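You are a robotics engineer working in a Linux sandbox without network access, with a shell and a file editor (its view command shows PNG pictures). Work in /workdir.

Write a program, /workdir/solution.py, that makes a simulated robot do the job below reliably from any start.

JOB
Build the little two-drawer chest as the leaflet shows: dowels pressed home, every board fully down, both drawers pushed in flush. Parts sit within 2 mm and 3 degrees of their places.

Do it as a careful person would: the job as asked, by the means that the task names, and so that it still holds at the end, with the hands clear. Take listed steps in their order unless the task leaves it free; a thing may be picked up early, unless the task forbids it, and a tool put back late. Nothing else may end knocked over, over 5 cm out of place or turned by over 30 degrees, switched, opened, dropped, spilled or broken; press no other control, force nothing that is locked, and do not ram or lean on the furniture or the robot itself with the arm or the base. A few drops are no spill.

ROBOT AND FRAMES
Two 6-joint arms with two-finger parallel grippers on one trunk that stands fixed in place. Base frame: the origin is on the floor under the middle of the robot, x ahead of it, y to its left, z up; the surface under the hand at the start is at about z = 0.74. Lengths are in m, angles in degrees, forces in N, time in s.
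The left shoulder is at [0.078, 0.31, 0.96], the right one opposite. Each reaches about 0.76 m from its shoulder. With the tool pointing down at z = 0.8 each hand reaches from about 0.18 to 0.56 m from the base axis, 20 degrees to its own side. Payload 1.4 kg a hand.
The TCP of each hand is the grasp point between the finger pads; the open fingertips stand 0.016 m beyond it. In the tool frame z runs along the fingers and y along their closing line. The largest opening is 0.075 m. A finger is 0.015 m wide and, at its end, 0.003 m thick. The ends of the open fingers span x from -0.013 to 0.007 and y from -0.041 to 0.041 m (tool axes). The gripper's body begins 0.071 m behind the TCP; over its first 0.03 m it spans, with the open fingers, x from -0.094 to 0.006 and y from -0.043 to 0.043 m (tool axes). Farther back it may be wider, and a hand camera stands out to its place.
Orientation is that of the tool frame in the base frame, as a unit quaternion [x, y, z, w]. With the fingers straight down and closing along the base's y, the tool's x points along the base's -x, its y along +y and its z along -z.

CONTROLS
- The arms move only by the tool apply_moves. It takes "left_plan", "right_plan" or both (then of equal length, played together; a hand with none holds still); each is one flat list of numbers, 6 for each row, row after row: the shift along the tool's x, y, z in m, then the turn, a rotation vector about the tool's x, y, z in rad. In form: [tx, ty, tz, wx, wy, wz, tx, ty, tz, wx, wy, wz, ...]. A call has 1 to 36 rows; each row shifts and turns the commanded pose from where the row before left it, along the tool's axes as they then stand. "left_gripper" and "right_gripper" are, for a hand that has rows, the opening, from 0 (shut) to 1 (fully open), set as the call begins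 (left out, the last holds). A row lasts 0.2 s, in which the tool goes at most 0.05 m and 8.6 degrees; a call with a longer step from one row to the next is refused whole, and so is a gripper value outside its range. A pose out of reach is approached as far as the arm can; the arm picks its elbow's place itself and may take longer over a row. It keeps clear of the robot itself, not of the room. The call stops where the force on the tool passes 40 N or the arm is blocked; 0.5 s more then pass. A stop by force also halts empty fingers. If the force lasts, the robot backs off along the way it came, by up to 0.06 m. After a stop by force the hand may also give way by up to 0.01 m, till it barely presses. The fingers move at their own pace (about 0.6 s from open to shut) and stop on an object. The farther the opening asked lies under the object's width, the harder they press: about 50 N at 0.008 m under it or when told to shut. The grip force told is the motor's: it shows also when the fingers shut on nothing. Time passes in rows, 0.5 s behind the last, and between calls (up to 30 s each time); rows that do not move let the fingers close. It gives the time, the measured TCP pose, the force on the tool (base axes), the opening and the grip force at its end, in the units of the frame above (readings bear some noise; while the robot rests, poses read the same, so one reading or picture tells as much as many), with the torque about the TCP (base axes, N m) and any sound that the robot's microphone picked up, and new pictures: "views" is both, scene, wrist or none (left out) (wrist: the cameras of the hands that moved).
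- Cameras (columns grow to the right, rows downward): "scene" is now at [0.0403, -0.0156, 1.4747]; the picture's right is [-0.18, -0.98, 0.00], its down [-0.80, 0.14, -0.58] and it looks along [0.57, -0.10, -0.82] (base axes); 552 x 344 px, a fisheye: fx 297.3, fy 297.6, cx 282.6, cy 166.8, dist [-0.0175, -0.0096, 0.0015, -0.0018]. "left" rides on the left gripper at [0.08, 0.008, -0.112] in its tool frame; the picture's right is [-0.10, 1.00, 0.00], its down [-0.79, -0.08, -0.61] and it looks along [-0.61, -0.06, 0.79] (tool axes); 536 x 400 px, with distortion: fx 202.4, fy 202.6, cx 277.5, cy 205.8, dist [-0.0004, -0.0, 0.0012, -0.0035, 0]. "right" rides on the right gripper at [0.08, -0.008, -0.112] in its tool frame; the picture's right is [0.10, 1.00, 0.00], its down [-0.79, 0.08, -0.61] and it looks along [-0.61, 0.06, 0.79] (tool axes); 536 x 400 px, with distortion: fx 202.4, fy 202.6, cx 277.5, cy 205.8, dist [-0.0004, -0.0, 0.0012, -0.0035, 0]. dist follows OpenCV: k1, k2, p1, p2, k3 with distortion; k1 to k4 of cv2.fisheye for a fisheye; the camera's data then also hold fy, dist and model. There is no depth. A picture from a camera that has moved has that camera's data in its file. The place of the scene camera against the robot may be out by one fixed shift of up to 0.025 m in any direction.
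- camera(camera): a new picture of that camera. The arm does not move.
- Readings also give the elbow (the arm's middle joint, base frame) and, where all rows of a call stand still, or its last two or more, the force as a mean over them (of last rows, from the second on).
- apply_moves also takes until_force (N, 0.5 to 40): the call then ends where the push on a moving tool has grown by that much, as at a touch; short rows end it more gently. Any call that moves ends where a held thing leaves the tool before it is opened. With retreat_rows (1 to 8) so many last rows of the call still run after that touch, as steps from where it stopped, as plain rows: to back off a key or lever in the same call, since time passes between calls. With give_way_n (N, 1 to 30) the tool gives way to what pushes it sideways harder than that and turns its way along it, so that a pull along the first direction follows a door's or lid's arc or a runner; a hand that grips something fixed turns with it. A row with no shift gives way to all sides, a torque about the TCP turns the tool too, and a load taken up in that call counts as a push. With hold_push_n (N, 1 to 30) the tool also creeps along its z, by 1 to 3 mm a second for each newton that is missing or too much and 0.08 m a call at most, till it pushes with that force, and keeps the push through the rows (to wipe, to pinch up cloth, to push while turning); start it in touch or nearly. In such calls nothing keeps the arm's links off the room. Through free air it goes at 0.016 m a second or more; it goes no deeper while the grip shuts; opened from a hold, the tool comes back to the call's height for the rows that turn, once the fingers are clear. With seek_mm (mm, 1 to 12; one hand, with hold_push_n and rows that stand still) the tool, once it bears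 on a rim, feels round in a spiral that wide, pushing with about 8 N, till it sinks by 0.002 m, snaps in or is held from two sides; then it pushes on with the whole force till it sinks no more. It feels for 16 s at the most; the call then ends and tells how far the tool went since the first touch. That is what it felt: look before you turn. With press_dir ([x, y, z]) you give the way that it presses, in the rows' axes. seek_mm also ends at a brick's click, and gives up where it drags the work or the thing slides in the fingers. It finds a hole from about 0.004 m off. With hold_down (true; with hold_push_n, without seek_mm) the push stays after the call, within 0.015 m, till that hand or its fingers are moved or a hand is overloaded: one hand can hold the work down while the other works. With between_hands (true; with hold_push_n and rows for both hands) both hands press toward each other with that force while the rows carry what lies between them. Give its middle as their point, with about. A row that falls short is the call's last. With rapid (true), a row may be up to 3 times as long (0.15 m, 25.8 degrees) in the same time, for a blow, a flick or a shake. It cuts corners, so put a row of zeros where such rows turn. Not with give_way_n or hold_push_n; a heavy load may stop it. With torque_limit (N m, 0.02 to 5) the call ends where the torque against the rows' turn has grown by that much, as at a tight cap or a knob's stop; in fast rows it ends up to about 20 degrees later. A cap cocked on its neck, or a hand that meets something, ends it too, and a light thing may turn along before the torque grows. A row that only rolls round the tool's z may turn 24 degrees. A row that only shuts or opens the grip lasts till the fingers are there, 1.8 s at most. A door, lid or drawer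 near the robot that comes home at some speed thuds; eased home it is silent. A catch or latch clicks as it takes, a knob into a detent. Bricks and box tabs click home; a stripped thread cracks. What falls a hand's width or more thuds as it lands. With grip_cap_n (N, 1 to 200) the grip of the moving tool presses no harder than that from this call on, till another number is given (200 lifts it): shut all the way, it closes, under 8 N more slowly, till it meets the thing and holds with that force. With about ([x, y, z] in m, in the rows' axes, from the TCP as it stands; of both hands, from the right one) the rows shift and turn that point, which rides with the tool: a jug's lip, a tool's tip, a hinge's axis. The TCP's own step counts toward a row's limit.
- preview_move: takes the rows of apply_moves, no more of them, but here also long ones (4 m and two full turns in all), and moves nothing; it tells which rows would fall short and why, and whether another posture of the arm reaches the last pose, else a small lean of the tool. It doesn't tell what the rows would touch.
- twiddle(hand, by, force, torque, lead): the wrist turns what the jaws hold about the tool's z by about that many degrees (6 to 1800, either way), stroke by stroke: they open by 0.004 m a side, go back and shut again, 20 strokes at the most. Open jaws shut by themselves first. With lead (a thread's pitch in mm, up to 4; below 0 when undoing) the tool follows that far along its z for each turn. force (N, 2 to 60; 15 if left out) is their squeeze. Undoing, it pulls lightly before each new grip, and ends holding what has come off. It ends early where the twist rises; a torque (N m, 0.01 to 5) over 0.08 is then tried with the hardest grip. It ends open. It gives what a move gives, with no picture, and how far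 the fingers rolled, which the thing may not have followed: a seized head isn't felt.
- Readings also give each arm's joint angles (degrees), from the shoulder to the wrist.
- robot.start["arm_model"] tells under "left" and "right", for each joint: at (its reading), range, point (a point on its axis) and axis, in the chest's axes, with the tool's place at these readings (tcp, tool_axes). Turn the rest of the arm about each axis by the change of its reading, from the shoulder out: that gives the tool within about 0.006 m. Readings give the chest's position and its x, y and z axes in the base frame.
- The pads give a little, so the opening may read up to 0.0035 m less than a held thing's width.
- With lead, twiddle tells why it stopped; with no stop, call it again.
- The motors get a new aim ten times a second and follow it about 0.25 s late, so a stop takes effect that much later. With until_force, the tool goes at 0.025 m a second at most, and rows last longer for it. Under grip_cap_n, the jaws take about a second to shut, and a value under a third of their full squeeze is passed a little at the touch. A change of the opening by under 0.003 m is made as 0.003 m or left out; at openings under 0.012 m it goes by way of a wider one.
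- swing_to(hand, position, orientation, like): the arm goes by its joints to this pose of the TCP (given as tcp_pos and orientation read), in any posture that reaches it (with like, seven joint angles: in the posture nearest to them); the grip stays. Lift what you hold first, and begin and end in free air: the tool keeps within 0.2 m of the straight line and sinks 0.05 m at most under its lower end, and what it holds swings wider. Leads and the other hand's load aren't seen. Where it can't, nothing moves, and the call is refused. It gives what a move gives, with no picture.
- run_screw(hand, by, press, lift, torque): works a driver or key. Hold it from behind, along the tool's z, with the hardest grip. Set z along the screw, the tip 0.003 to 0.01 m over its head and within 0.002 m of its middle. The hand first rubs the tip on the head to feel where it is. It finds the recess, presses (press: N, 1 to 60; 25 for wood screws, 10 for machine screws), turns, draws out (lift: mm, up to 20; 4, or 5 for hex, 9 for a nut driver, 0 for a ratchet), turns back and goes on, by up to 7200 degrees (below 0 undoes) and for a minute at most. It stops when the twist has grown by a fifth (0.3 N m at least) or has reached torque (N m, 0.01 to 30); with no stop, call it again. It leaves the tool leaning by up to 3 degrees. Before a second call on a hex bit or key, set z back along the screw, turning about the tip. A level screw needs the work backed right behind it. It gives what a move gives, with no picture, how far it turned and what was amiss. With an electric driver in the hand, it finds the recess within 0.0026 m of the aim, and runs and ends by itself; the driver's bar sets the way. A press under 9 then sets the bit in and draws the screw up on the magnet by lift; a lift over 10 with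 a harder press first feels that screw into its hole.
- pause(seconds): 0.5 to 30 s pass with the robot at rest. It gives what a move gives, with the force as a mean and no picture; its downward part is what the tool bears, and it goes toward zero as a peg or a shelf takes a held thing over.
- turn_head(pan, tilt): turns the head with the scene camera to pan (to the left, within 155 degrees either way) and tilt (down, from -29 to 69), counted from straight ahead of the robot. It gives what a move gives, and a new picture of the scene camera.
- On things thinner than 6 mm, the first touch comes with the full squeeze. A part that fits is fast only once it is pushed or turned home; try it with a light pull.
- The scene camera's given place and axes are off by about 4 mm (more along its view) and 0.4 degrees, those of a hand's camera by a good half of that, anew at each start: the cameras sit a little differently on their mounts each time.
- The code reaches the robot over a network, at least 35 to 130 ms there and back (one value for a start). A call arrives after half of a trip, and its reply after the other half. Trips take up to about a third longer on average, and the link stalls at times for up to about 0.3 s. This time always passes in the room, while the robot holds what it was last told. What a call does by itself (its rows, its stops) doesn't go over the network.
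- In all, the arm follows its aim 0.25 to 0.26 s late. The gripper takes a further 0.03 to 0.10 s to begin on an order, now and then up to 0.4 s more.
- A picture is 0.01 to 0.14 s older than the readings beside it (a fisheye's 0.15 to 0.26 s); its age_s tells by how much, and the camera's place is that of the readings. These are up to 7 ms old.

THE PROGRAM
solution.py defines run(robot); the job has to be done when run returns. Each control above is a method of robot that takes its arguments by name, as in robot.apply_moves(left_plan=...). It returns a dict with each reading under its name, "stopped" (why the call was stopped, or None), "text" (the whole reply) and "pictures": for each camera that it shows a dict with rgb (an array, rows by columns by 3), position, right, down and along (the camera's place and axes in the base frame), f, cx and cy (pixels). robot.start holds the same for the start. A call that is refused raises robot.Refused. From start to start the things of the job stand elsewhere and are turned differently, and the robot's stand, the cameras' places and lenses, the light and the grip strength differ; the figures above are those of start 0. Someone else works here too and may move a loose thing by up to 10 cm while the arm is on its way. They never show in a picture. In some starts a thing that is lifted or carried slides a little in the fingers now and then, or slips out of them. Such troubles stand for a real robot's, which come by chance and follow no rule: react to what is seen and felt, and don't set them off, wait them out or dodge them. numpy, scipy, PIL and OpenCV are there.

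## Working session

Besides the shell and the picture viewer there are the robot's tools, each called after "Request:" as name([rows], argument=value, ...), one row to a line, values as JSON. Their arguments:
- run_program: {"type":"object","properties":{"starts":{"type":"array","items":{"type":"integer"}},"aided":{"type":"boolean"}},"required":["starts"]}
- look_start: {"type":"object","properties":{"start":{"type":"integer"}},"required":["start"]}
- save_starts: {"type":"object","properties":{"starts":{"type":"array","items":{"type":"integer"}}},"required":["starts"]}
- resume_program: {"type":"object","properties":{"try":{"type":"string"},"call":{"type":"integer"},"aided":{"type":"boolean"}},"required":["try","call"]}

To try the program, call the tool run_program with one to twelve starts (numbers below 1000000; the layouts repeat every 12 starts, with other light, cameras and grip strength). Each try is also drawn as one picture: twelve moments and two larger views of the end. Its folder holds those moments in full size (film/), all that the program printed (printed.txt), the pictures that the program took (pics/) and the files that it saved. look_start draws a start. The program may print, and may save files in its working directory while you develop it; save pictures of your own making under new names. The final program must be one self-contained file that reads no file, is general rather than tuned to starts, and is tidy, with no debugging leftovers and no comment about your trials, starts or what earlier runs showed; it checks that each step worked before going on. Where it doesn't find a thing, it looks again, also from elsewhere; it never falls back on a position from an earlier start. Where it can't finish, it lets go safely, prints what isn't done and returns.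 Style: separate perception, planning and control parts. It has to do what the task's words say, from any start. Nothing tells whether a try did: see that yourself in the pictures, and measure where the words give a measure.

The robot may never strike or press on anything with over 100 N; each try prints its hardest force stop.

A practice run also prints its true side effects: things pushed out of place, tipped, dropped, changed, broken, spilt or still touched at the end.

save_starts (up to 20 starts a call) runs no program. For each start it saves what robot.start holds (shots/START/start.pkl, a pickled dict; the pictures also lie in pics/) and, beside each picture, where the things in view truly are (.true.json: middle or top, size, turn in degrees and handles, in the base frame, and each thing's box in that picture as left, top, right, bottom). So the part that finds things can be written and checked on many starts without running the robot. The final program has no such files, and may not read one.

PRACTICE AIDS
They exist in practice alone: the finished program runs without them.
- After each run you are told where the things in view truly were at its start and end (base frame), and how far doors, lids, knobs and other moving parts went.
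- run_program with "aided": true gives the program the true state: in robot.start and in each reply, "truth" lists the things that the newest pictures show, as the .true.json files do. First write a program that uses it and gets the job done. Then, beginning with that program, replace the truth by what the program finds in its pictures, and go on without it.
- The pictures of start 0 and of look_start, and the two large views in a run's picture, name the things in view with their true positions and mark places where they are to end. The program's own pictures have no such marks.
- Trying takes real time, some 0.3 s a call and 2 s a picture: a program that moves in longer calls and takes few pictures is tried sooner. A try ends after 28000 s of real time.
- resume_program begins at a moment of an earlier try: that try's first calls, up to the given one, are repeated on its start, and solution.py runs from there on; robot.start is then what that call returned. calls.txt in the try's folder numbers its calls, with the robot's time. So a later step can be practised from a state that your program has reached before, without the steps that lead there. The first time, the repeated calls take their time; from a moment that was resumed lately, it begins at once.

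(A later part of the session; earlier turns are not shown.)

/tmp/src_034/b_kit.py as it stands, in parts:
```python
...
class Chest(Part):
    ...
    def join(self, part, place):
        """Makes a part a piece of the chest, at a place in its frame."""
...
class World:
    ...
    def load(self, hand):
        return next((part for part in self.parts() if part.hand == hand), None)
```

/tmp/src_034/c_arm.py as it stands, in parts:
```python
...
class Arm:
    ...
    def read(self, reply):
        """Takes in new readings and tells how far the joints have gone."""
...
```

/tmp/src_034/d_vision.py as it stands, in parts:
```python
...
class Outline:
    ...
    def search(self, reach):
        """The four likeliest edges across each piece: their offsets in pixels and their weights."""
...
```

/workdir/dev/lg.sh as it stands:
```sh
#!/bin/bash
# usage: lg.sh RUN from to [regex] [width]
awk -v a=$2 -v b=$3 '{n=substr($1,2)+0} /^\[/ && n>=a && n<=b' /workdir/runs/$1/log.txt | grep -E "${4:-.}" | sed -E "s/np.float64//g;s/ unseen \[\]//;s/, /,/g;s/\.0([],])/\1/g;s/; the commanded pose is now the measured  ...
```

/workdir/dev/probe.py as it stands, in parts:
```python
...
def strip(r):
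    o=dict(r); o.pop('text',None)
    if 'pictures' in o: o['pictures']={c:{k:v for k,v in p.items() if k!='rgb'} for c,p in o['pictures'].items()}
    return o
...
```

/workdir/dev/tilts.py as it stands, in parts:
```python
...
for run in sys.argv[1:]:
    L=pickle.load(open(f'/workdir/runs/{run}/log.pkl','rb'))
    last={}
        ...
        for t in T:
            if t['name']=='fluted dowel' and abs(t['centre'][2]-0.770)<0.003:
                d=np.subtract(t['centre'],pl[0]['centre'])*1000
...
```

View /tmp/a.png

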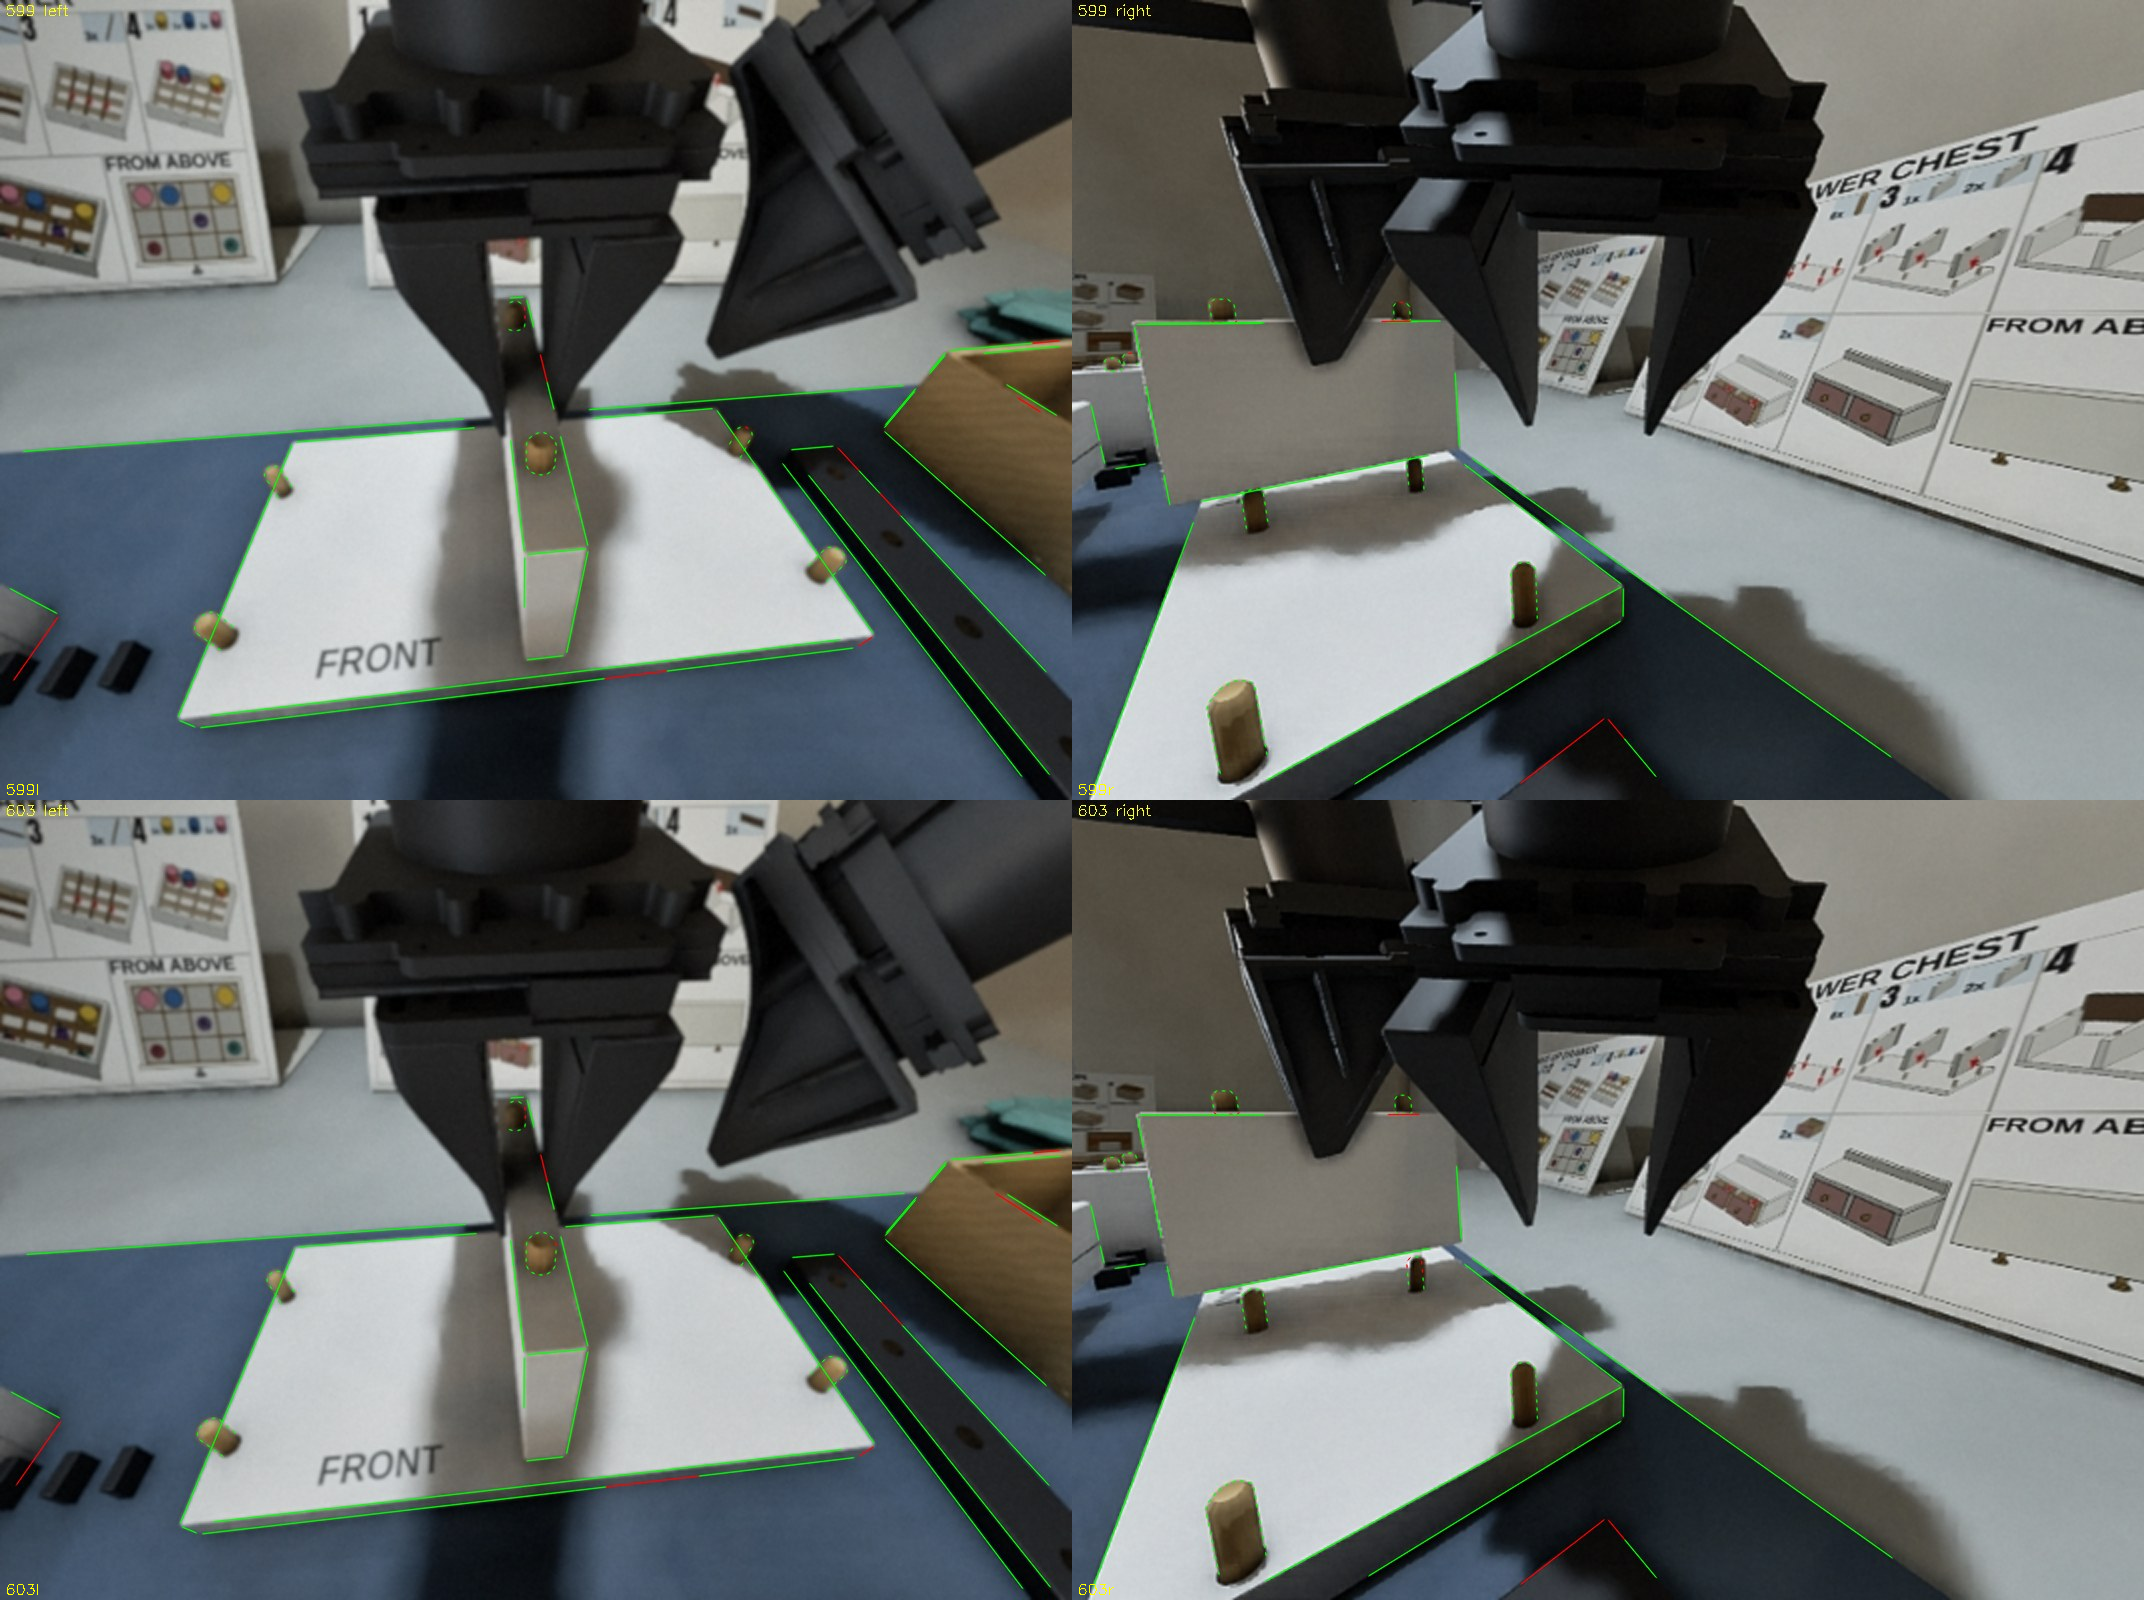

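```bash
cd /workdir; cat > dev/mounts.py <<'E'
import re,sys,glob,numpy as np
out=[]
for f in sorted(sum([glob.glob(f'/workdir/runs/{p}*/log.txt') for p in sys.argv[1:]],[])):
    hov=None;seq=[]
    for l in open(f):
        m=re.search(r'hover (partition|left side|right side|top) \(\[(.*?)\]',l)
        if m: hov=np.array(eval(m[2]))
        m=re.search(r'lower (partition|left side|right side|top) \S+ stays (\S+) \(\[(.*?)\].* (\[.*?\])$',l.strip())
        if m and hov is not None:
            y0={'left side':127.5,'right side':-127.5}.get(m[1],0); p=np.array(eval(m[3])); miss=float(m[2])>3.5
            seq.append(m[1][0]+('X' if miss else '')); out.append((m[1],miss,*(hov-[0,y0,0]),*(p-[0,y0,0]),float(m[2]),eval(m[4])[2],f[14:-8]))
    if any('X' in s for s in seq): print(f[14:-8],' '.join(seq))
print(len(out))
for n in ('partition','left side','right side','top'):
    A=np.array([o[1:10] for o in out if o[0]==n and '122' not in o[-1]],float); ok=A[A[:,0]==0]
    print(n,len(A),int(A[:,0].sum()),'hover sd',ok[:,1:4].std(0).round(2),'end mean',ok[:,4:6].mean(0).round(2),'sd',ok[:,4:6].std(0).round(2),'stays',ok[:,7].mean().round(1),ok[:,7].max(),'F',ok[:,8].mean().round(1),ok[:,8].max())
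for o in out:
    if o[1] and '122' not in o[-1]: print(o[0],np.round(o[2:10],1).tolist(),o[-1])
E
python3 dev/mounts.py 02 03
```

```text
027_start76 p rX r l t
027_start78 p rX r l
027_start82 p rX r l t
029_start89 p rX r lX lX lX lX l t
029_start91 p r l tX t
029_start92 p rX rX rX r l t
029_start93 p r rX rX rX r l t
030_start100 p rX rX rX rX rX r lX l
030_start103 pX p r l t
030_start104 p rX rX r l t
030_start106 pX pX p r l tX t
030_start98 p r lX lX lX lX l t
034_start117 p rX r l t
034_start119 pX p rX rX rX r lX l tX t
034_start122 pX pX pX pX pX pX pX pX pX pX pX pX pX pX pX pX pX pX pX pX pX
034_start124 p r lX l t
177
partition 34 4 hover sd [0.46 0.67 0.9 ] end mean [0.   0.27] sd [0.49 0.42] stays -0.3 1.7 F -0.2 2.0
left side 41 11 hover sd [0.46 0.45 0.84] end mean [0.17 0.23] sd [0.55 0.57] stays 0.2 2.5 F 0.3 2.0
right side 52 21 hover sd [0.53 0.51 0.81] end mean [ 0.32 -0.  ] sd [1.24 0.73] stays -0.4 2.6 F 0.4 6.0
top 29 3 hover sd [0.47 0.47 1.02] end mean [0.04 0.02] sd [0.54 0.87] stays 0.4 3.2 F -1.8 4.0
right side [-0.7, 0.3, 38.4, -3.2, 1.3, 33.1, 5.2, 14.0] 027_start76
right side [-0.7, 0.7, 38.0, 1.3, 0.1, 34.1, 6.3, 12.0] 027_start78
right side [0.6, -0.8, 38.7, 0.9, 0.9, 34.6, 6.8, 12.0] 027_start82
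right side [-0.4, -0.6, 38.1, 1.8, -1.5, 35.1, 7.2, 8.0] 029_start89
left side [-0.6, 0.7, 36.9, -0.9, 0.8, 32.8, 4.9, 14.0] 029_start89
left side [-0.2, 0.7, 37.9, -1.3, 0.4, 33.6, 5.5, 14.0] 029_start89
left side [-0.8, -0.5, 37.8, -3.1, 0.0, 32.4, 4.2, 17.0] 029_start89
left side [-0.4, -0.8, 37.5, -1.1, -0.7, 33.4, 5.5, 14.0] 029_start89
top [0.2, 0.1, 104.6, -1.2, 0.6, 98.9, 5.9, 7.0] 029_start91
right side [-0.5, 0.2, 37.7, 0.6, -1.2, 32.6, 4.9, 12.0] 029_start92
right side [0.4, -0.3, 40.0, 0.8, 0.0, 33.4, 5.8, 13.0] 029_start92
right side [0.1, 0.3, 38.5, 0.3, 0.7, 32.3, 4.8, 12.0] 029_start92
right side [-0.7, -0.2, 37.7, 0.8, -0.2, 32.8, 5.0, 12.0] 029_start93
right side [-0.1, -0.8, 39.4, 1.3, 0.1, 33.8, 6.0, 11.0] 029_start93
right side [0.3, 0.2, 40.0, 1.4, 0.4, 34.3, 6.5, 9.0] 029_start93
right side [-0.1, 0.9, 38.9, 1.6, -1.0, 33.3, 5.4, 11.0] 030_start100
right side [-0.8, 0.1, 38.3, -1.2, -0.4, 33.5, 5.6, 10.0] 030_start100
right side [-0.3, 0.1, 37.1, 0.6, 0.6, 33.7, 5.9, 10.0] 030_start100
right side [-0.3, -0.4, 38.9, 0.7, 0.2, 33.4, 5.6, 9.0] 030_start100
right side [-0.1, -0.9, 39.5, 2.4, -0.1, 33.0, 5.2, 8.0] 030_start100
left side [0.9, 0.1, 38.4, 1.3, -1.0, 33.4, 6.0, 15.0] 030_start100
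partition [0.3, -0.6, 40.0, 1.6, -0.4, 34.1, 6.7, 11.0] 030_start103
right side [0.9, 0.5, 38.6, 3.3, -2.9, 34.5, 6.6, 7.0] 030_start104
right side [0.4, -0.1, 39.2, 1.0, 1.1, 33.2, 5.1, 6.0] 030_start104
partition [0.0, -1.1, 38.2, 1.9, 0.9, 33.0, 5.5, 11.0] 030_start106
partition [-0.4, 0.7, 38.7, -2.9, 2.4, 33.1, 5.8, 11.0] 030_start106
top [-2.4, 0.2, 102.5, -0.8, 1.1, 97.3, 4.0, -3.0] 030_start106
left side [0.2, -0.2, 37.4, 1.3, 0.3, 33.9, 5.9, 14.0] 030_start98
left side [0.2, 0.3, 40.0, 0.6, 0.3, 32.8, 4.8, 13.0] 030_start98
left side [0.4, 0.3, 38.9, -0.7, -0.1, 34.3, 6.3, 13.0] 030_start98
left side [-0.5, 0.5, 39.0, -0.2, 0.2, 33.7, 5.9, 14.0] 030_start98
right side [-1.5, 0.6, 39.0, -2.3, 1.7, 32.9, 5.2, 16.0] 034_start117
partition [-0.8, -0.3, 37.8, 0.0, -0.8, 32.3, 4.4, 6.0] 034_start119
right side [-0.2, -0.2, 39.4, 1.4, -0.2, 35.5, 7.4, 15.0] 034_start119
right side [0.1, -0.4, 38.7, -1.6, 0.4, 34.3, 6.1, 15.0] 034_start119
right side [-0.3, -0.7, 38.5, -1.5, 0.5, 34.5, 6.5, 17.0] 034_start119
left side [0.3, 0.0, 40.3, 1.2, -0.5, 33.3, 5.4, 14.0] 034_start119
top [0.0, 0.3, 105.0, -3.3, 4.9, 99.3, 5.8, 9.0] 034_start119
left side [-0.2, -1.1, 39.0, 4.4, -0.6, 31.9, 4.1, 10.0] 034_start124
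```

```bash
cd /workdir; cat dev/y3.py dev/y4.py dev/mk.sh dev/mk_all.sh; sed -n 1,38p dev/probe.py; sed -n 52,100p dev/probe.py; cat dev/ed.py
```

```text
def run(robot): stages(robot,['set_dowels','stand_uprights','fit_back','put_top_on','slide_drawers_in','put_board_back',lambda j:j.rig.park(*HANDS)])
Part.errand=None
def run(robot): stages(robot,['fit_back','put_top_on','slide_drawers_in','put_board_back',lambda j:j.rig.park(*HANDS)],ck='027_start78/stand_uprights')
#!/bin/bash
# usage: mk.sh files... : dev build of solution.py
cd /workdir; cat src/[a-z]_*.py dev/dbg.py dev/probe.py dev/hooks.py "$@" > solution.py; python3 -m py_compile solution.py
#!/bin/bash
cd /workdir; dev/mk.sh dev/y3.py; (timeout 570 python3 dev/mock.py 0 1 2 3 4 5 > /tmp/m1.txt 2>&1 & timeout 570 python3 dev/mock.py 6 7 8 9 10 11 > /tmp/m2.txt 2>&1; wait); cat /tmp/m1.txt /tmp/m2.txt | grep -v '^ \|^$' | sed 's/draw_board_near/near/;s/set_dowels/dow/;s/stand_uprights/up/;s/slide_drawers_in/drw/;s/put_//g' | cut -c1-200
import types,traceback
def register():
    m=types.ModuleType(Part.__module__); m.__dict__.update(globals()); sys.modules[Part.__module__]=m
def strip(r):
    o=dict(r); o.pop('text',None)
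    if 'pictures' in o: o['pictures']={c:{k:v for k,v in p.items() if k!='rgb'} for c,p in o['pictures'].items()}
    return o
LOGF=None
def say(*a):
    global LOGF
    LOGF=LOGF or open('log.txt','a'); print(f'[{P.n} {P.t:.0f}s]',*a,file=LOGF,flush=True)
class Probe:
    def __init__(s,robot): s.robot=robot; s.start=robot.start; s.Refused=robot.Refused; s.n=0; s.t=0; s.log=[('start',{},strip(s.start))]; s.truth={}; s.note(s.start); s.looks=0
    def note(s,r):
        s.t=r.get('t',s.t); s.force={h:np.round(r.get(h+'_wrist_force',[0,0,0])).astype(int).tolist() for h in HANDS}
        if 'truth' in r: s.truth=r['truth']
    def __getattr__(s,name):
        if name.startswith('__'): raise AttributeError(name)
        def f(**k):
            s.n+=1; r=getattr(s.robot,name)(**k); s.log.append((name,k,strip(r))); s.note(r)
            odd={a:b for a,b in r.items() if a=='heard' or ' hand' in a or 'went since' in a or (a=='stopped' and b)}
            if odd: say('  !',odd)
            return r
        return f
class Pk(pickle.Pickler):
    def persistent_id(s,o): return 'robot' if isinstance(o,Probe) else None
class Un(pickle.Unpickler):
    def persistent_id(s,o): return None
    def persistent_load(s,i): return P
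def keep(job,name):
    register(); f=open(name+'.ck','wb'); Pk(f).dump((job,P.n)); f.close(); say('checkpoint',name)
def load(name):
    register(); job,P.n=Un(open('/workdir/runs/'+name+'.ck','rb')).load(); return job
def mm(v): return (np.asarray(v)*1e3).round(1).tolist()
def true_board():
    tb=[t for t in P.truth if 'work board' in t['name']]
    if tb: P.B=pose([tb[0]['centre'][0],tb[0]['centre'][1],0.749],rot_z((tb[0]['yaw']+90)*DEG))
    return P.__dict__.get('B')
def after_look(rig,r,*hands):
    os.makedirs('ov',exist_ok=True)
    for p in r[0]:
        cv2.imwrite(f'ov/{P.n:04d}_{p.hand[0]}.jpg',overlay(p,2,txt=f'{P.n} {p.hand}'),[1,88])
    c=r[0][0].counts; tr=[(int((p.outline.trust>0.4).sum()),len(p.outline.trust)) for p in r[0]]
    say('look',''.join(h[0] for h in hands),tr,'unseen',[(p.name,c[p]) for p in c if c[p][0]>=10 and p not in r[1]],*[('held',c[p],mm(p.grip[:3,3]),p.grip[:3,2].round(2).tolist()) for p in c if p.hand])
def after_settle(rig,r,hand,goal,point=TIP_MIDDLE,*a,**k): say('settle',hand[0],mm(apply(rig.tool(hand),point)-apply(goal,point)))
_seek=seek
def seek(pictures,part,others):
    r=_seek(pictures,part,others)
    if r is not None: say('  stray',part.name,pictures[0].counts[part],mm(r[:3,3]-part.pose[:3,3]),round(np.linalg.norm(step_between(r,part.pose)[3:])/DEG,1))
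    return r
def trouble_init(self,*a): Exception.__init__(self,*a); say('TROUBLE',*a)
def instrument(robot):
    global P
    P=Probe(robot); wrap(Rig,'look',after_look); wrap(Rig,'settle',after_settle); Trouble.__init__=trouble_init
    return P
def finish():
    pickle.dump(P.log,open('log.pkl','wb')); print('calls',P.n,'t',P.t,'cpu',round(time.process_time()))
def sub(f,a,b):
    f='/workdir/'+f; s=open(f).read(); assert a in s,(f,a); open(f,'w').write(s.replace(a,b,1))
def cut(f,a,b,new):
    f='/workdir/'+f; s=open(f).read(); i=s.index(a); j=s.index(b,i) if b else len(s); open(f,'w').write(s[:i]+new+s[j:])
import glob as _g
for _f in _g.glob('/workdir/src/[a-z]_*.py'): globals()[_f.split('/')[-1][0].upper()]='src/'+_f.split('/')[-1]
```

```bash
cd /workdir; dev/lg.sh 034_start125 0 2000 '==|TROUBLE|dowels' 200 | grep -v "== recover\|drive\|hand_over" | tail -62
```

```text
247 == join dowel ([30.5,-0.2,20.9],[0.1,0.1,0]) ([116,0,21],216,178) ([85,-0.2,0.2],[-0,-0,0.1]) ([85,-0.5,8],0,0)
247 == pick [77.1,-200.4,4.3] [76.5,-199.7,4] left -2.9 True known 3 empty 3
256 == lay_out ('left',[5.1,0.1,13.8],[-0.08,1,-0.01],30.0)
263 == pick [-132.7,-87.4,44] [-132.5,-86.3,44] right -0.2 False known 3 empty 3
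295 == insert ('left',[0.8,-0.1,18.5],[0.21,-0,0.98],12.5) (-42,127.5)
313 == join dowel ([-42.3,127.7,20.9],[-0.1,-0,0]) ([43.8,127.8,21],-54,1) ([84.8,-0,0.2],[0,0,0.1]) ([85,-0.5,8],0,0)
313 == pick [239.1,-148.6,-4.7] [239.6,-148.8,-5] right -3.2 True known 2 empty 2
323 TROUBLE the right fingers have missed their hold
329 dowels [([-21.2,-204.4,3.8],[-20.4,-204.4,4]),([322.3,-139.2,-4.6],[322.5,-140.4,-5]),([355.9,-226.5,-4.3],[322.5,-140.4,-5])]
329 == pick [-21.2,-204.4,3.8] [-20.4,-204.4,4] left -3.3 True known 3 empty 2
342 == lay_out ('left',[6,0.1,11.1],[-0.05,1,-0.01],30.0)
349 == pick [-109.7,-56.6,44.1] [-110,-56.9,44] right -0.2 False known 3 empty 2
390 == insert ('left',[-3.9,0.8,12.8],[0.2,0.03,0.98],18.0) (30,127.5)
406 == join dowel ([30.6,127.7,21.8],[-0.2,0.1,0]) ([115.8,127,23],-16,1) ([85,0.1,0.4],[-0,0,0.1]) ([85,-0.5,8],0,0)
406 TROUBLE no loose dowel can be taken
413 dowels [([322.3,-140,-4.5],[322.5,-140.4,-5])]
413 TROUBLE no loose dowel can be taken
418 dowels [([322.5,-140.1,-4.5],[322.5,-140.4,-5])]
418 TROUBLE no loose dowel can be taken
426 dowels [([322.3,-139.3,-4.6],[322.5,-140.4,-5])]
426 TROUBLE no loose dowel can be taken
431 dowels [([324,-139.5,-4.9],[322.5,-140.4,-5])]
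431 TROUBLE no loose dowel can be taken
436 dowels [([321.7,-138.3,-4.3],[322.5,-140.4,-5])]
436 TROUBLE no loose dowel can be taken
440 dowels [([323.7,-139.1,-4.9],[322.5,-140.4,-5])]
440 TROUBLE no loose dowel can be taken
445 dowels [([320.3,-139.1,-4.4],[322.5,-140.4,-5])]
445 TROUBLE no loose dowel can be taken
450 dowels [([322.3,-140.5,-4.6],[322.5,-140.4,-5])]
450 TROUBLE no loose dowel can be taken
455 dowels [([322.2,-140.1,-4.5],[322.5,-140.4,-5])]
455 TROUBLE no loose dowel can be taken
459 dowels [([322,-140.5,-4.4],[322.5,-140.4,-5]),([-166.7,-118.8,45.1],[43.2,-127.3,21]),([-164.8,-81.1,44.4],[43.2,-127.3,21])]
459 == pick [-164.8,-81.1,44.4] [43.2,-127.3,21] right -0.2 False known 3 empty 1
461 TROUBLE no loose dowel can be taken
465 dowels [([322,-140.5,-4.5],[322.5,-140.4,-5])]
465 TROUBLE no loose dowel can be taken
469 dowels [([321.9,-139.3,-4.5],[322.5,-140.4,-5])]
469 TROUBLE no loose dowel can be taken
473 dowels [([322.1,-139.9,-4.4],[322.5,-140.4,-5])]
473 TROUBLE no loose dowel can be taken
477 dowels [([321.9,-140.8,-4.5],[322.5,-140.4,-5]),([356.1,-226.1,-4.5],[322.5,-140.4,-5])]
477 TROUBLE no loose dowel can be taken
481 dowels [([321.9,-140.9,-4.4],[322.5,-140.4,-5])]
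481 TROUBLE no loose dowel can be taken
485 dowels [([322,-141.2,-4.5],[322.5,-140.4,-5])]
485 TROUBLE no loose dowel can be taken
489 dowels [([322.2,-140.6,-4.5],[322.5,-140.4,-5]),([348.8,-226.2,-4.4],[322.5,-140.4,-5])]
489 TROUBLE no loose dowel can be taken
493 dowels [([322.3,-140.5,-4.5],[322.5,-140.4,-5])]
493 TROUBLE no loose dowel can be taken
497 dowels [([322.2,-140.8,-4.5],[322.5,-140.4,-5])]
497 TROUBLE no loose dowel can be taken
501 dowels [([322,-140.1,-4.5],[322.5,-140.4,-5])]
501 TROUBLE no loose dowel can be taken
505 dowels [([321.6,-140.6,-4.4],[322.5,-140.4,-5]),([355.9,-227.5,-4.6],[322.5,-140.4,-5])]
505 TROUBLE no loose dowel can be taken
509 dowels [([322.5,-140,-4.5],[322.5,-140.4,-5])]
509 TROUBLE no loose dowel can be taken
513 dowels [([321.1,-140.7,-4.2],[322.5,-140.4,-5])]
513 TROUBLE no loose dowel can be taken
```

```bash
cd /workdir; dev/lg.sh 034_start125 313 324 '' 200; dev/lg.sh 034_start125 390 406 'bear|entry|!|join|drive' 200; cat > dev/dw.py <<'E'
import pickle,sys,numpy as np
# usage: dw.py run from to : true loose dowels in the board frame
run=sys.argv[1]
L=pickle.load(open(f'/workdir/runs/{run}/log.pkl','rb')); last=None; B=None
for i in range(int(sys.argv[2]),min(int(sys.argv[3]),len(L))):
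    n,a,r=L[i]; T=r.get('truth',[])
    B=next((t for t in T if 'work board' in t['name']),B)
    if B is None: continue
    a=np.radians(B['yaw']+90); R=np.array([[np.cos(a),np.sin(a),0],[-np.sin(a),np.cos(a),0],[0,0,1]])
    s=sorted(((R@(np.subtract(t['centre'],[*B['centre'][:2],0.749]))*1000).round().astype(int).tolist(),t['yaw'],t['tilt']) for t in T if t['name']=='fluted dowel' and abs(t['centre'][2]-0.770)>0.0005)
    if s!=last and s: print(i,s); last=s
E
python3 dev/dw.py 034_start125 0 30 | head -3;  python3 dev/dw.py 034_start125 310 330; python3 dev/dw.py 034_start125 398 514 | head -20
```

```text
313 look l [(279,288),(259,279)]
313 == join dowel ([-42.3,127.7,20.9],[-0.1,-0,0]) ([43.8,127.8,21],-54,1) ([84.8,-0,0.2],[0,0,0.1]) ([85,-0.5,8],0,0)
313 == pick [239.1,-148.6,-4.7] [239.6,-148.8,-5] right -3.2 True known 2 empty 2
316 look r [(69,75)]
320 settle r [0.5,-0.4,0.9]
321 look r [(69,74)]
323 fingers r 0.0 0.0 tip [240.6,-146.2,-5]
323 TROUBLE the right fingers have missed their hold
323 == recover 
399 entry l [-0.2,0.1,-3] tilt [-0,0.1] [0,1,8] ([115.8,127,29],-16,1) ([85,-0.5,8],0,0)
399 == drive ('left',[-3.5,0.2,12.1],[0.21,0.01,0.98],19.0) (30,127.5)
400 bear l 6 foot [-0.7,-0.2,-6.8] tilt [-0.2,0.1] [-4,2,13] 4 true ([115.8,127,26],-16,1) ([85,-0.5,8],0,0)
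401   ! {'heard': 'snap'}
401 bear l 3 foot [-0.8,-0.3,-10.1] tilt [-0.1,0.1] [0,0,14] 5 true ([115.8,127,23],-16,1) ([85,-0.5,8],0,0)
402 bear l 4 foot [-1.2,-0.4,-11.2] tilt [-0.1,0.1] [1,-1,22] 5 true ([115.8,127,23],-16,1) ([85,-0.5,8],0,0)
406 == join dowel ([30.6,127.7,21.8],[-0.2,0.1,0]) ([115.8,127,23],-16,1) ([85,0.1,0.4],[-0,0,0.1]) ([85,-0.5,8],0,0)
0 [([-101, -178, 18], -91.0, 0), ([-21, -205, 4], 76.0, 90), ([-13, -132, 4], 10.0, 90)]
4 [([-101, -178, 18], -91.0, 0), ([-21, -205, 4], 76.0, 90), ([-13, -132, 4], 10.0, 90), ([77, -201, 4], 76.0, 90), ([179, -143, 4], 151.0, 90)]
6 [([-101, -178, 18], -91.0, 0), ([-21, -205, 4], 76.0, 90), ([-13, -132, 4], 10.0, 90), ([-13, -85, 4], -1.0, 90), ([179, -143, 4], 151.0, 90)]
310 [([-20, -204, 4], 76.0, 90), ([240, -149, -5], -5.0, 90)]
316 [([240, -149, -5], -5.0, 90)]
323 [([322, -140, -5], 179.0, 90)]
329 [([-20, -204, 4], 76.0, 90), ([322, -140, -5], 179.0, 90)]
398 [([116, 127, 29], -107.0, 1), ([322, -140, -5], 179.0, 90)]
400 [([116, 127, 26], -107.0, 1), ([322, -140, -5], 179.0, 90)]
401 [([116, 127, 23], -107.0, 1), ([322, -140, -5], 179.0, 90)]
426 [([322, -140, -5], 179.0, 90)]
461 [([116, 127, 23], -107.0, 1), ([322, -140, -5], 179.0, 90)]
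469 [([322, -140, -5], 179.0, 90)]
509 [([116, 127, 23], -107.0, 1), ([322, -140, -5], 179.0, 90)]
513 [([322, -140, -5], 179.0, 90)]
```

```bash
cd /workdir; cat > dev/picks.py <<'E'
import re,sys,glob,pickle,numpy as np
from scipy.spatial.transform import Rotation
rows=[]
for f in sorted(sum([glob.glob(f'/workdir/runs/{p}*/log.txt') for p in sys.argv[1:]],[])):
    try: L=pickle.load(open(f[:-3]+'pkl','rb'))
    except Exception: continue
    lines=open(f).read().split('\n'); first=int(re.match(r'\[(\d+)',lines[0])[1])
    if first>30: continue
    cur=None
    for l in lines:
        m=re.match(r'\[(\d+) .*== pick (\[.*?\]) (\[.*?\]|None) (left|right) (\S+) (True|False)',l)
        if m: cur=m; continue
        if '==' in l: cur=None
        m=re.match(r'\[(\d+) .*fingers (l|r) 0.0 (\S+) tip (\[.*\])',l)
        if m and cur:
            i=int(m[1]); h=cur[4]; r=L[i][2]; R=Rotation.from_quat(r[h+'_orientation']).as_matrix(); tip=np.array(r[h+'_tcp_pos'])+R[:,2]*0.016
            def near(rng,p):
                for j in rng:
                    if 0<=j<len(L):
                        c=[t for t in L[j][2].get('truth',[]) if t['name']=='fluted dowel' and 60<t['tilt']<120 and np.linalg.norm(np.subtract(t['centre'],p))<0.12]
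                        if c: return min(c,key=lambda t:np.linalg.norm(np.subtract(t['centre'],p)))
            d=near(range(i-2,i-9,-1),tip)
            if d is None or np.linalg.norm(d['centre']-tip)>0.03: cur=None; continue
            a=np.radians(d['yaw']+90); skew=np.degrees(np.arcsin(abs(R[:,1]@[np.cos(a),np.sin(a),0])))
            tilt=np.degrees(np.arctan2(-R[2,0],-R[2,2])); w=float(m[3]); e=near(range(i,i+8),d['centre'])
            mv=np.linalg.norm(np.subtract(e['centre'],d['centre']))*1000 if e else -1
            rows.append((f[14:-8],i,h[0],cur[6][0],float(cur[5]),round(skew),round(tilt),w,round(mv),eval(cur[2]),eval(m[4]))); cur=None
pickle.dump(rows,open('/tmp/picks.pkl','wb'))
for sq in 'FT':
  for s0,s1 in ((0,25),(25,55),(55,75),(75,91)):
    for t0,t1 in ((-60,-10),(-10,20),(20,33),(33,70)):
        s=[r for r in rows if r[3]==sq and s0<=r[5]<s1 and t0<=r[6]<t1]
        if s: print(sq,'skew',s0,'tilt',t0,'n',len(s),'miss',[r[8] for r in s if r[7]<5.3])
E
python3 dev/picks.py 027 028 029 03
```

```text
F skew 0 tilt -10 n 233 miss [0]
T skew 0 tilt -60 n 7 miss []
T skew 0 tilt -10 n 31 miss []
T skew 0 tilt 20 n 19 miss []
T skew 0 tilt 33 n 25 miss [4, 16]
T skew 25 tilt -10 n 2 miss []
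T skew 25 tilt 20 n 2 miss []
T skew 25 tilt 33 n 19 miss [6, 9, 16, 0, 33]
T skew 55 tilt -60 n 1 miss []
T skew 55 tilt -10 n 23 miss [9, 53, 11]
T skew 55 tilt 20 n 6 miss [3]
T skew 55 tilt 33 n 12 miss [76, 17, 31, 4, 22, 7, 1, 83]
T skew 75 tilt -60 n 1 miss []
T skew 75 tilt -10 n 43 miss [9, 12]
T skew 75 tilt 20 n 19 miss [3, 3, 8]
T skew 75 tilt 33 n 18 miss [7]
```

```bash
cd /workdir; dev/lg.sh 034_start114 0 2000 '==|TROUBLE|dowels' 150 | grep -v "== recover\|drive\|hand_over" | awk 'NR>22' | head -70; python3 dev/dw.py 034_start114 0 20 | head -4
```

```text
371 == join dowel ([30.4,-127.6,20.7],[0.1,0.1,-0]) ([116.5,-126,21],-67,2) ([85.3,-0,0.1],[0.1,-0,0]) ([86,1,8],0,0)
371 == nudge [-76.9,-153.8,4.6] [42.2,-147.6,4] right -6.0 known 2 empty 2
385 dowels [([41.4,-148.4,4],[42.2,-147.6,4]),([-80.7,-145.6,3.8],[-78.9,-146.8,4])]
387 == still_there [-80.7,-145.7,3.8] True
387 == take top ([-99.2,0.3,25.2],[0,-0.1,-0.3]) ([-99,-0.5,45],0,0) left -0.2 [61.5,3.3,35.7] [ 0.   -0.21 -0.98]
399 == set_down top ([-130,30,25],[0,0,0])
407 == pick [-80.7,-145.7,3.8] [-78.9,-146.8,4] right -1.6 True known 2 empty 2
420 == lay_out ('right',[-4.8,-0,13.1],[-1,-0,-0.06],18.0)
429 == pick [-137,-34,44.1] [-135.9,-34.8,44] left -0.2 False known 2 empty 2
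466 == insert ('right',[1,-0.1,17.9],[0.32,-0.01,0.95],13.0) (30,0)
481 == join dowel ([30.3,-0.4,21],[-0.1,0,-0.1]) ([116,1.1,21],84,1) ([85.6,0.4,0.2],[0.1,0.1,0.1]) ([86,1,8],0,0)
481 == pick [41.4,-148.4,4] [116.5,-126,21] right -3.5 True known 1 empty 1
492 == lay_out ('right',[-5.3,0,15.5],[-0.97,0,0.25],17.5)
493 TROUBLE row 9 (right hand): the held thing left the tool
522 dowels []
534 dowels []
534 TROUBLE no loose dowel can be taken
563 dowels []
573 dowels []
573 TROUBLE no loose dowel can be taken
600 dowels []
610 dowels [([100,-177.9,17.8],[126.1,-116.7,21])]
610 == pick [100,-177.9,17.8] [126.1,-116.7,21] right 0.0 False known 1 empty 1
619 TROUBLE the right fingers have missed their hold
637 dowels [([119.4,-338.1,3.8],[53.2,-119.2,21]),([93.7,-337.8,3.7],[53.2,-119.2,21])]
637 == pick [119.4,-338.1,3.8] [53.2,-119.2,21] right -14.0 True known 2 empty 1
669 dowels []
679 dowels []
679 TROUBLE no loose dowel can be taken
707 dowels []
719 dowels []
719 TROUBLE no loose dowel can be taken
748 dowels []
760 dowels []
760 TROUBLE no loose dowel can be taken
777 dowels [([112.3,-221.4,3.8],[126.1,-116.7,21])]
779 == still_there [112.3,-221.4,3.8] False
803 dowels []
814 dowels []
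814 TROUBLE no loose dowel can be taken
834 dowels [([-192.4,24.2,44.6],[-66.5,-100.4,4])]
834 == pick [-192.4,24.2,44.6] [-66.5,-100.4,4] left -0.5 True known 1 empty 1
846 TROUBLE the left fingers have missed their hold
877 dowels [([-120.4,-378.8,-4.5],[53.2,-119.2,21])]
877 TROUBLE no loose dowel can be taken
905 dowels []
916 dowels []
916 TROUBLE no loose dowel can be taken
949 dowels []
959 dowels []
959 TROUBLE no loose dowel can be taken
983 dowels [([122.4,-338.3,3.7],[-66.5,-100.4,4]),([97.6,-337.6,3.9],[-66.5,-100.4,4]),([70.4,-338.2,3.7],[-66.5,-100.4,4])]
985 == still_there [70.4,-338.2,3.7] False
985 TROUBLE no loose dowel can be taken
1012 dowels []
1022 dowels []
1022 TROUBLE no loose dowel can be taken
1049 dowels []
1059 dowels []
1059 TROUBLE no loose dowel can be taken
1089 dowels []
1099 dowels []
1099 TROUBLE no loose dowel can be taken
1129 dowels []
1139 dowels []
1139 TROUBLE no loose dowel can be taken
1166 dowels []
1176 dowels []
1176 TROUBLE no loose dowel can be taken
1208 dowels []
0 [([-78, -152, 4], 112.0, 90), ([39, -150, 4], 50.0, 90), ([187, -216, 1], -33.0, 62)]
4 [([-78, -152, 4], 112.0, 90), ([-4, -21, 4], -50.0, 90), ([39, -150, 4], 50.0, 90)]
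6 [([-78, -152, 4], 112.0, 90), ([-4, -21, 4], -50.0, 90), ([39, -150, 4], 50.0, 90), ([169, -57, 4], -117.0, 90), ([187, -216, 1], -33.0, 62)]
12 [([-78, -152, 4], 112.0, 90), ([39, -150, 4], 50.0, 90), ([187, -216, 1], -33.0, 62)]
```

```bash
cd /workdir; dev/lg.sh 034_start114 481 500 '' 200; python3 dev/dw.py 034_start114 481 700 | head -12; dev/lg.sh 034_start114 595 700 'stray|unseen \[|TROUBLE|!' 200 | head -20; python3 - <<'E'
import pickle
L=pickle.load(open('/workdir/runs/034_start114/log.pkl','rb'))
seen=[i for i,(n,a,r) in enumerate(L) if i>493 and any(t['name']=='fluted dowel' and t['tilt']==90 for t in r.get('truth',[]))]
print(seen[:60],len(seen))
print([ (t['name'],t['centre'],t['yaw']) for t in L[seen[0]][2]['truth'] if 'top' in t['name'] or 'board' in t['name']])
E
```

```text
481 look r [(154,175),(160,167)]
481 == join dowel ([30.3,-0.4,21],[-0.1,0,-0.1]) ([116,1.1,21],84,1) ([85.6,0.4,0.2],[0.1,0.1,0.1]) ([86,1,8],0,0)
481 == pick [41.4,-148.4,4] [116.5,-126,21] right -3.5 True known 1 empty 1
484 look r [(237,272)]
487 settle r [-0.5,0.2,-0.4]
488 look r [(234,266)]
490 fingers r 0.0 6.4 tip [41.6,-152.8,2.2]
492   stray chest (45,9) [6.1,8,-0.2] 1.3
492 look r [(221,246)] ('held',(5,4),[-5.3,0,15.5],[-0.97,0,0.25])
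492 == lay_out ('right',[-5.3,0,15.5],[-0.97,0,0.25],17.5)
493   ! {'stopped': 'row 9 (right hand): the held thing left the tool'}
493 TROUBLE row 9 (right hand): the held thing left the tool
493 == recover 
500 look r [(178,219)]
484 [([42, -148, 4], 50.0, 90)]
490 [([43, -147, 6], 2.0, 94)]
491 [([42, -146, 43], 2.0, 94)]
493 [([-65, -98, 4], -127.0, 90)]
494 [([-67, -100, 4], -127.0, 90)]
596 look r [(123,158)] unseen [('work board',(43,21))]
598 look r [(213,242)]
600 look r [(230,260)]
602 look r [(249,293)]
604 look r [(152,197)] unseen [('work board',(65,27))]
606 look r [(67,92)] unseen [('work board',(26,11))]
608 look r [(255,286)]
610 look r [(122,135)]
612 look r [(175,214)]
617 look r [(153,200)] unseen [('dowel',(11,0))]
619 TROUBLE the right fingers have missed their hold
625 look r [(213,244)]
627 look r [(199,218)]
629 look r [(202,234)]
631 look r [(81,93)]
633 look r [(254,289)]
635 look r [(99,118)]
637 look r [(123,144)]
639 look r [(166,212)] unseen [('dowel',(10,0))]
641 look r [(147,199)] unseen [('dowel',(11,1)),('dowel',(12,0))]
[494, 495, 496, 497, 498, 499, 500, 501, 504, 505, 508, 509, 512, 513, 514, 515, 516, 517, 518, 519, 520, 521, 522, 523, 524, 525, 526, 527, 530, 531, 532, 533, 534, 535, 536, 537, 538, 539, 540, 541, 542, 543, 544, 549, 550, 555, 556, 557, 558, 559, 560, 561, 562, 563, 564, 565, 566, 567, 568, 571] 714
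[('hardboard back', [0.421, 0.277, 0.786], -2.0), ('chest top', [0.287, -0.015, 0.794], -92.0), ('blue work board', [0.412, -0.045, 0.757], -92.0)]
```

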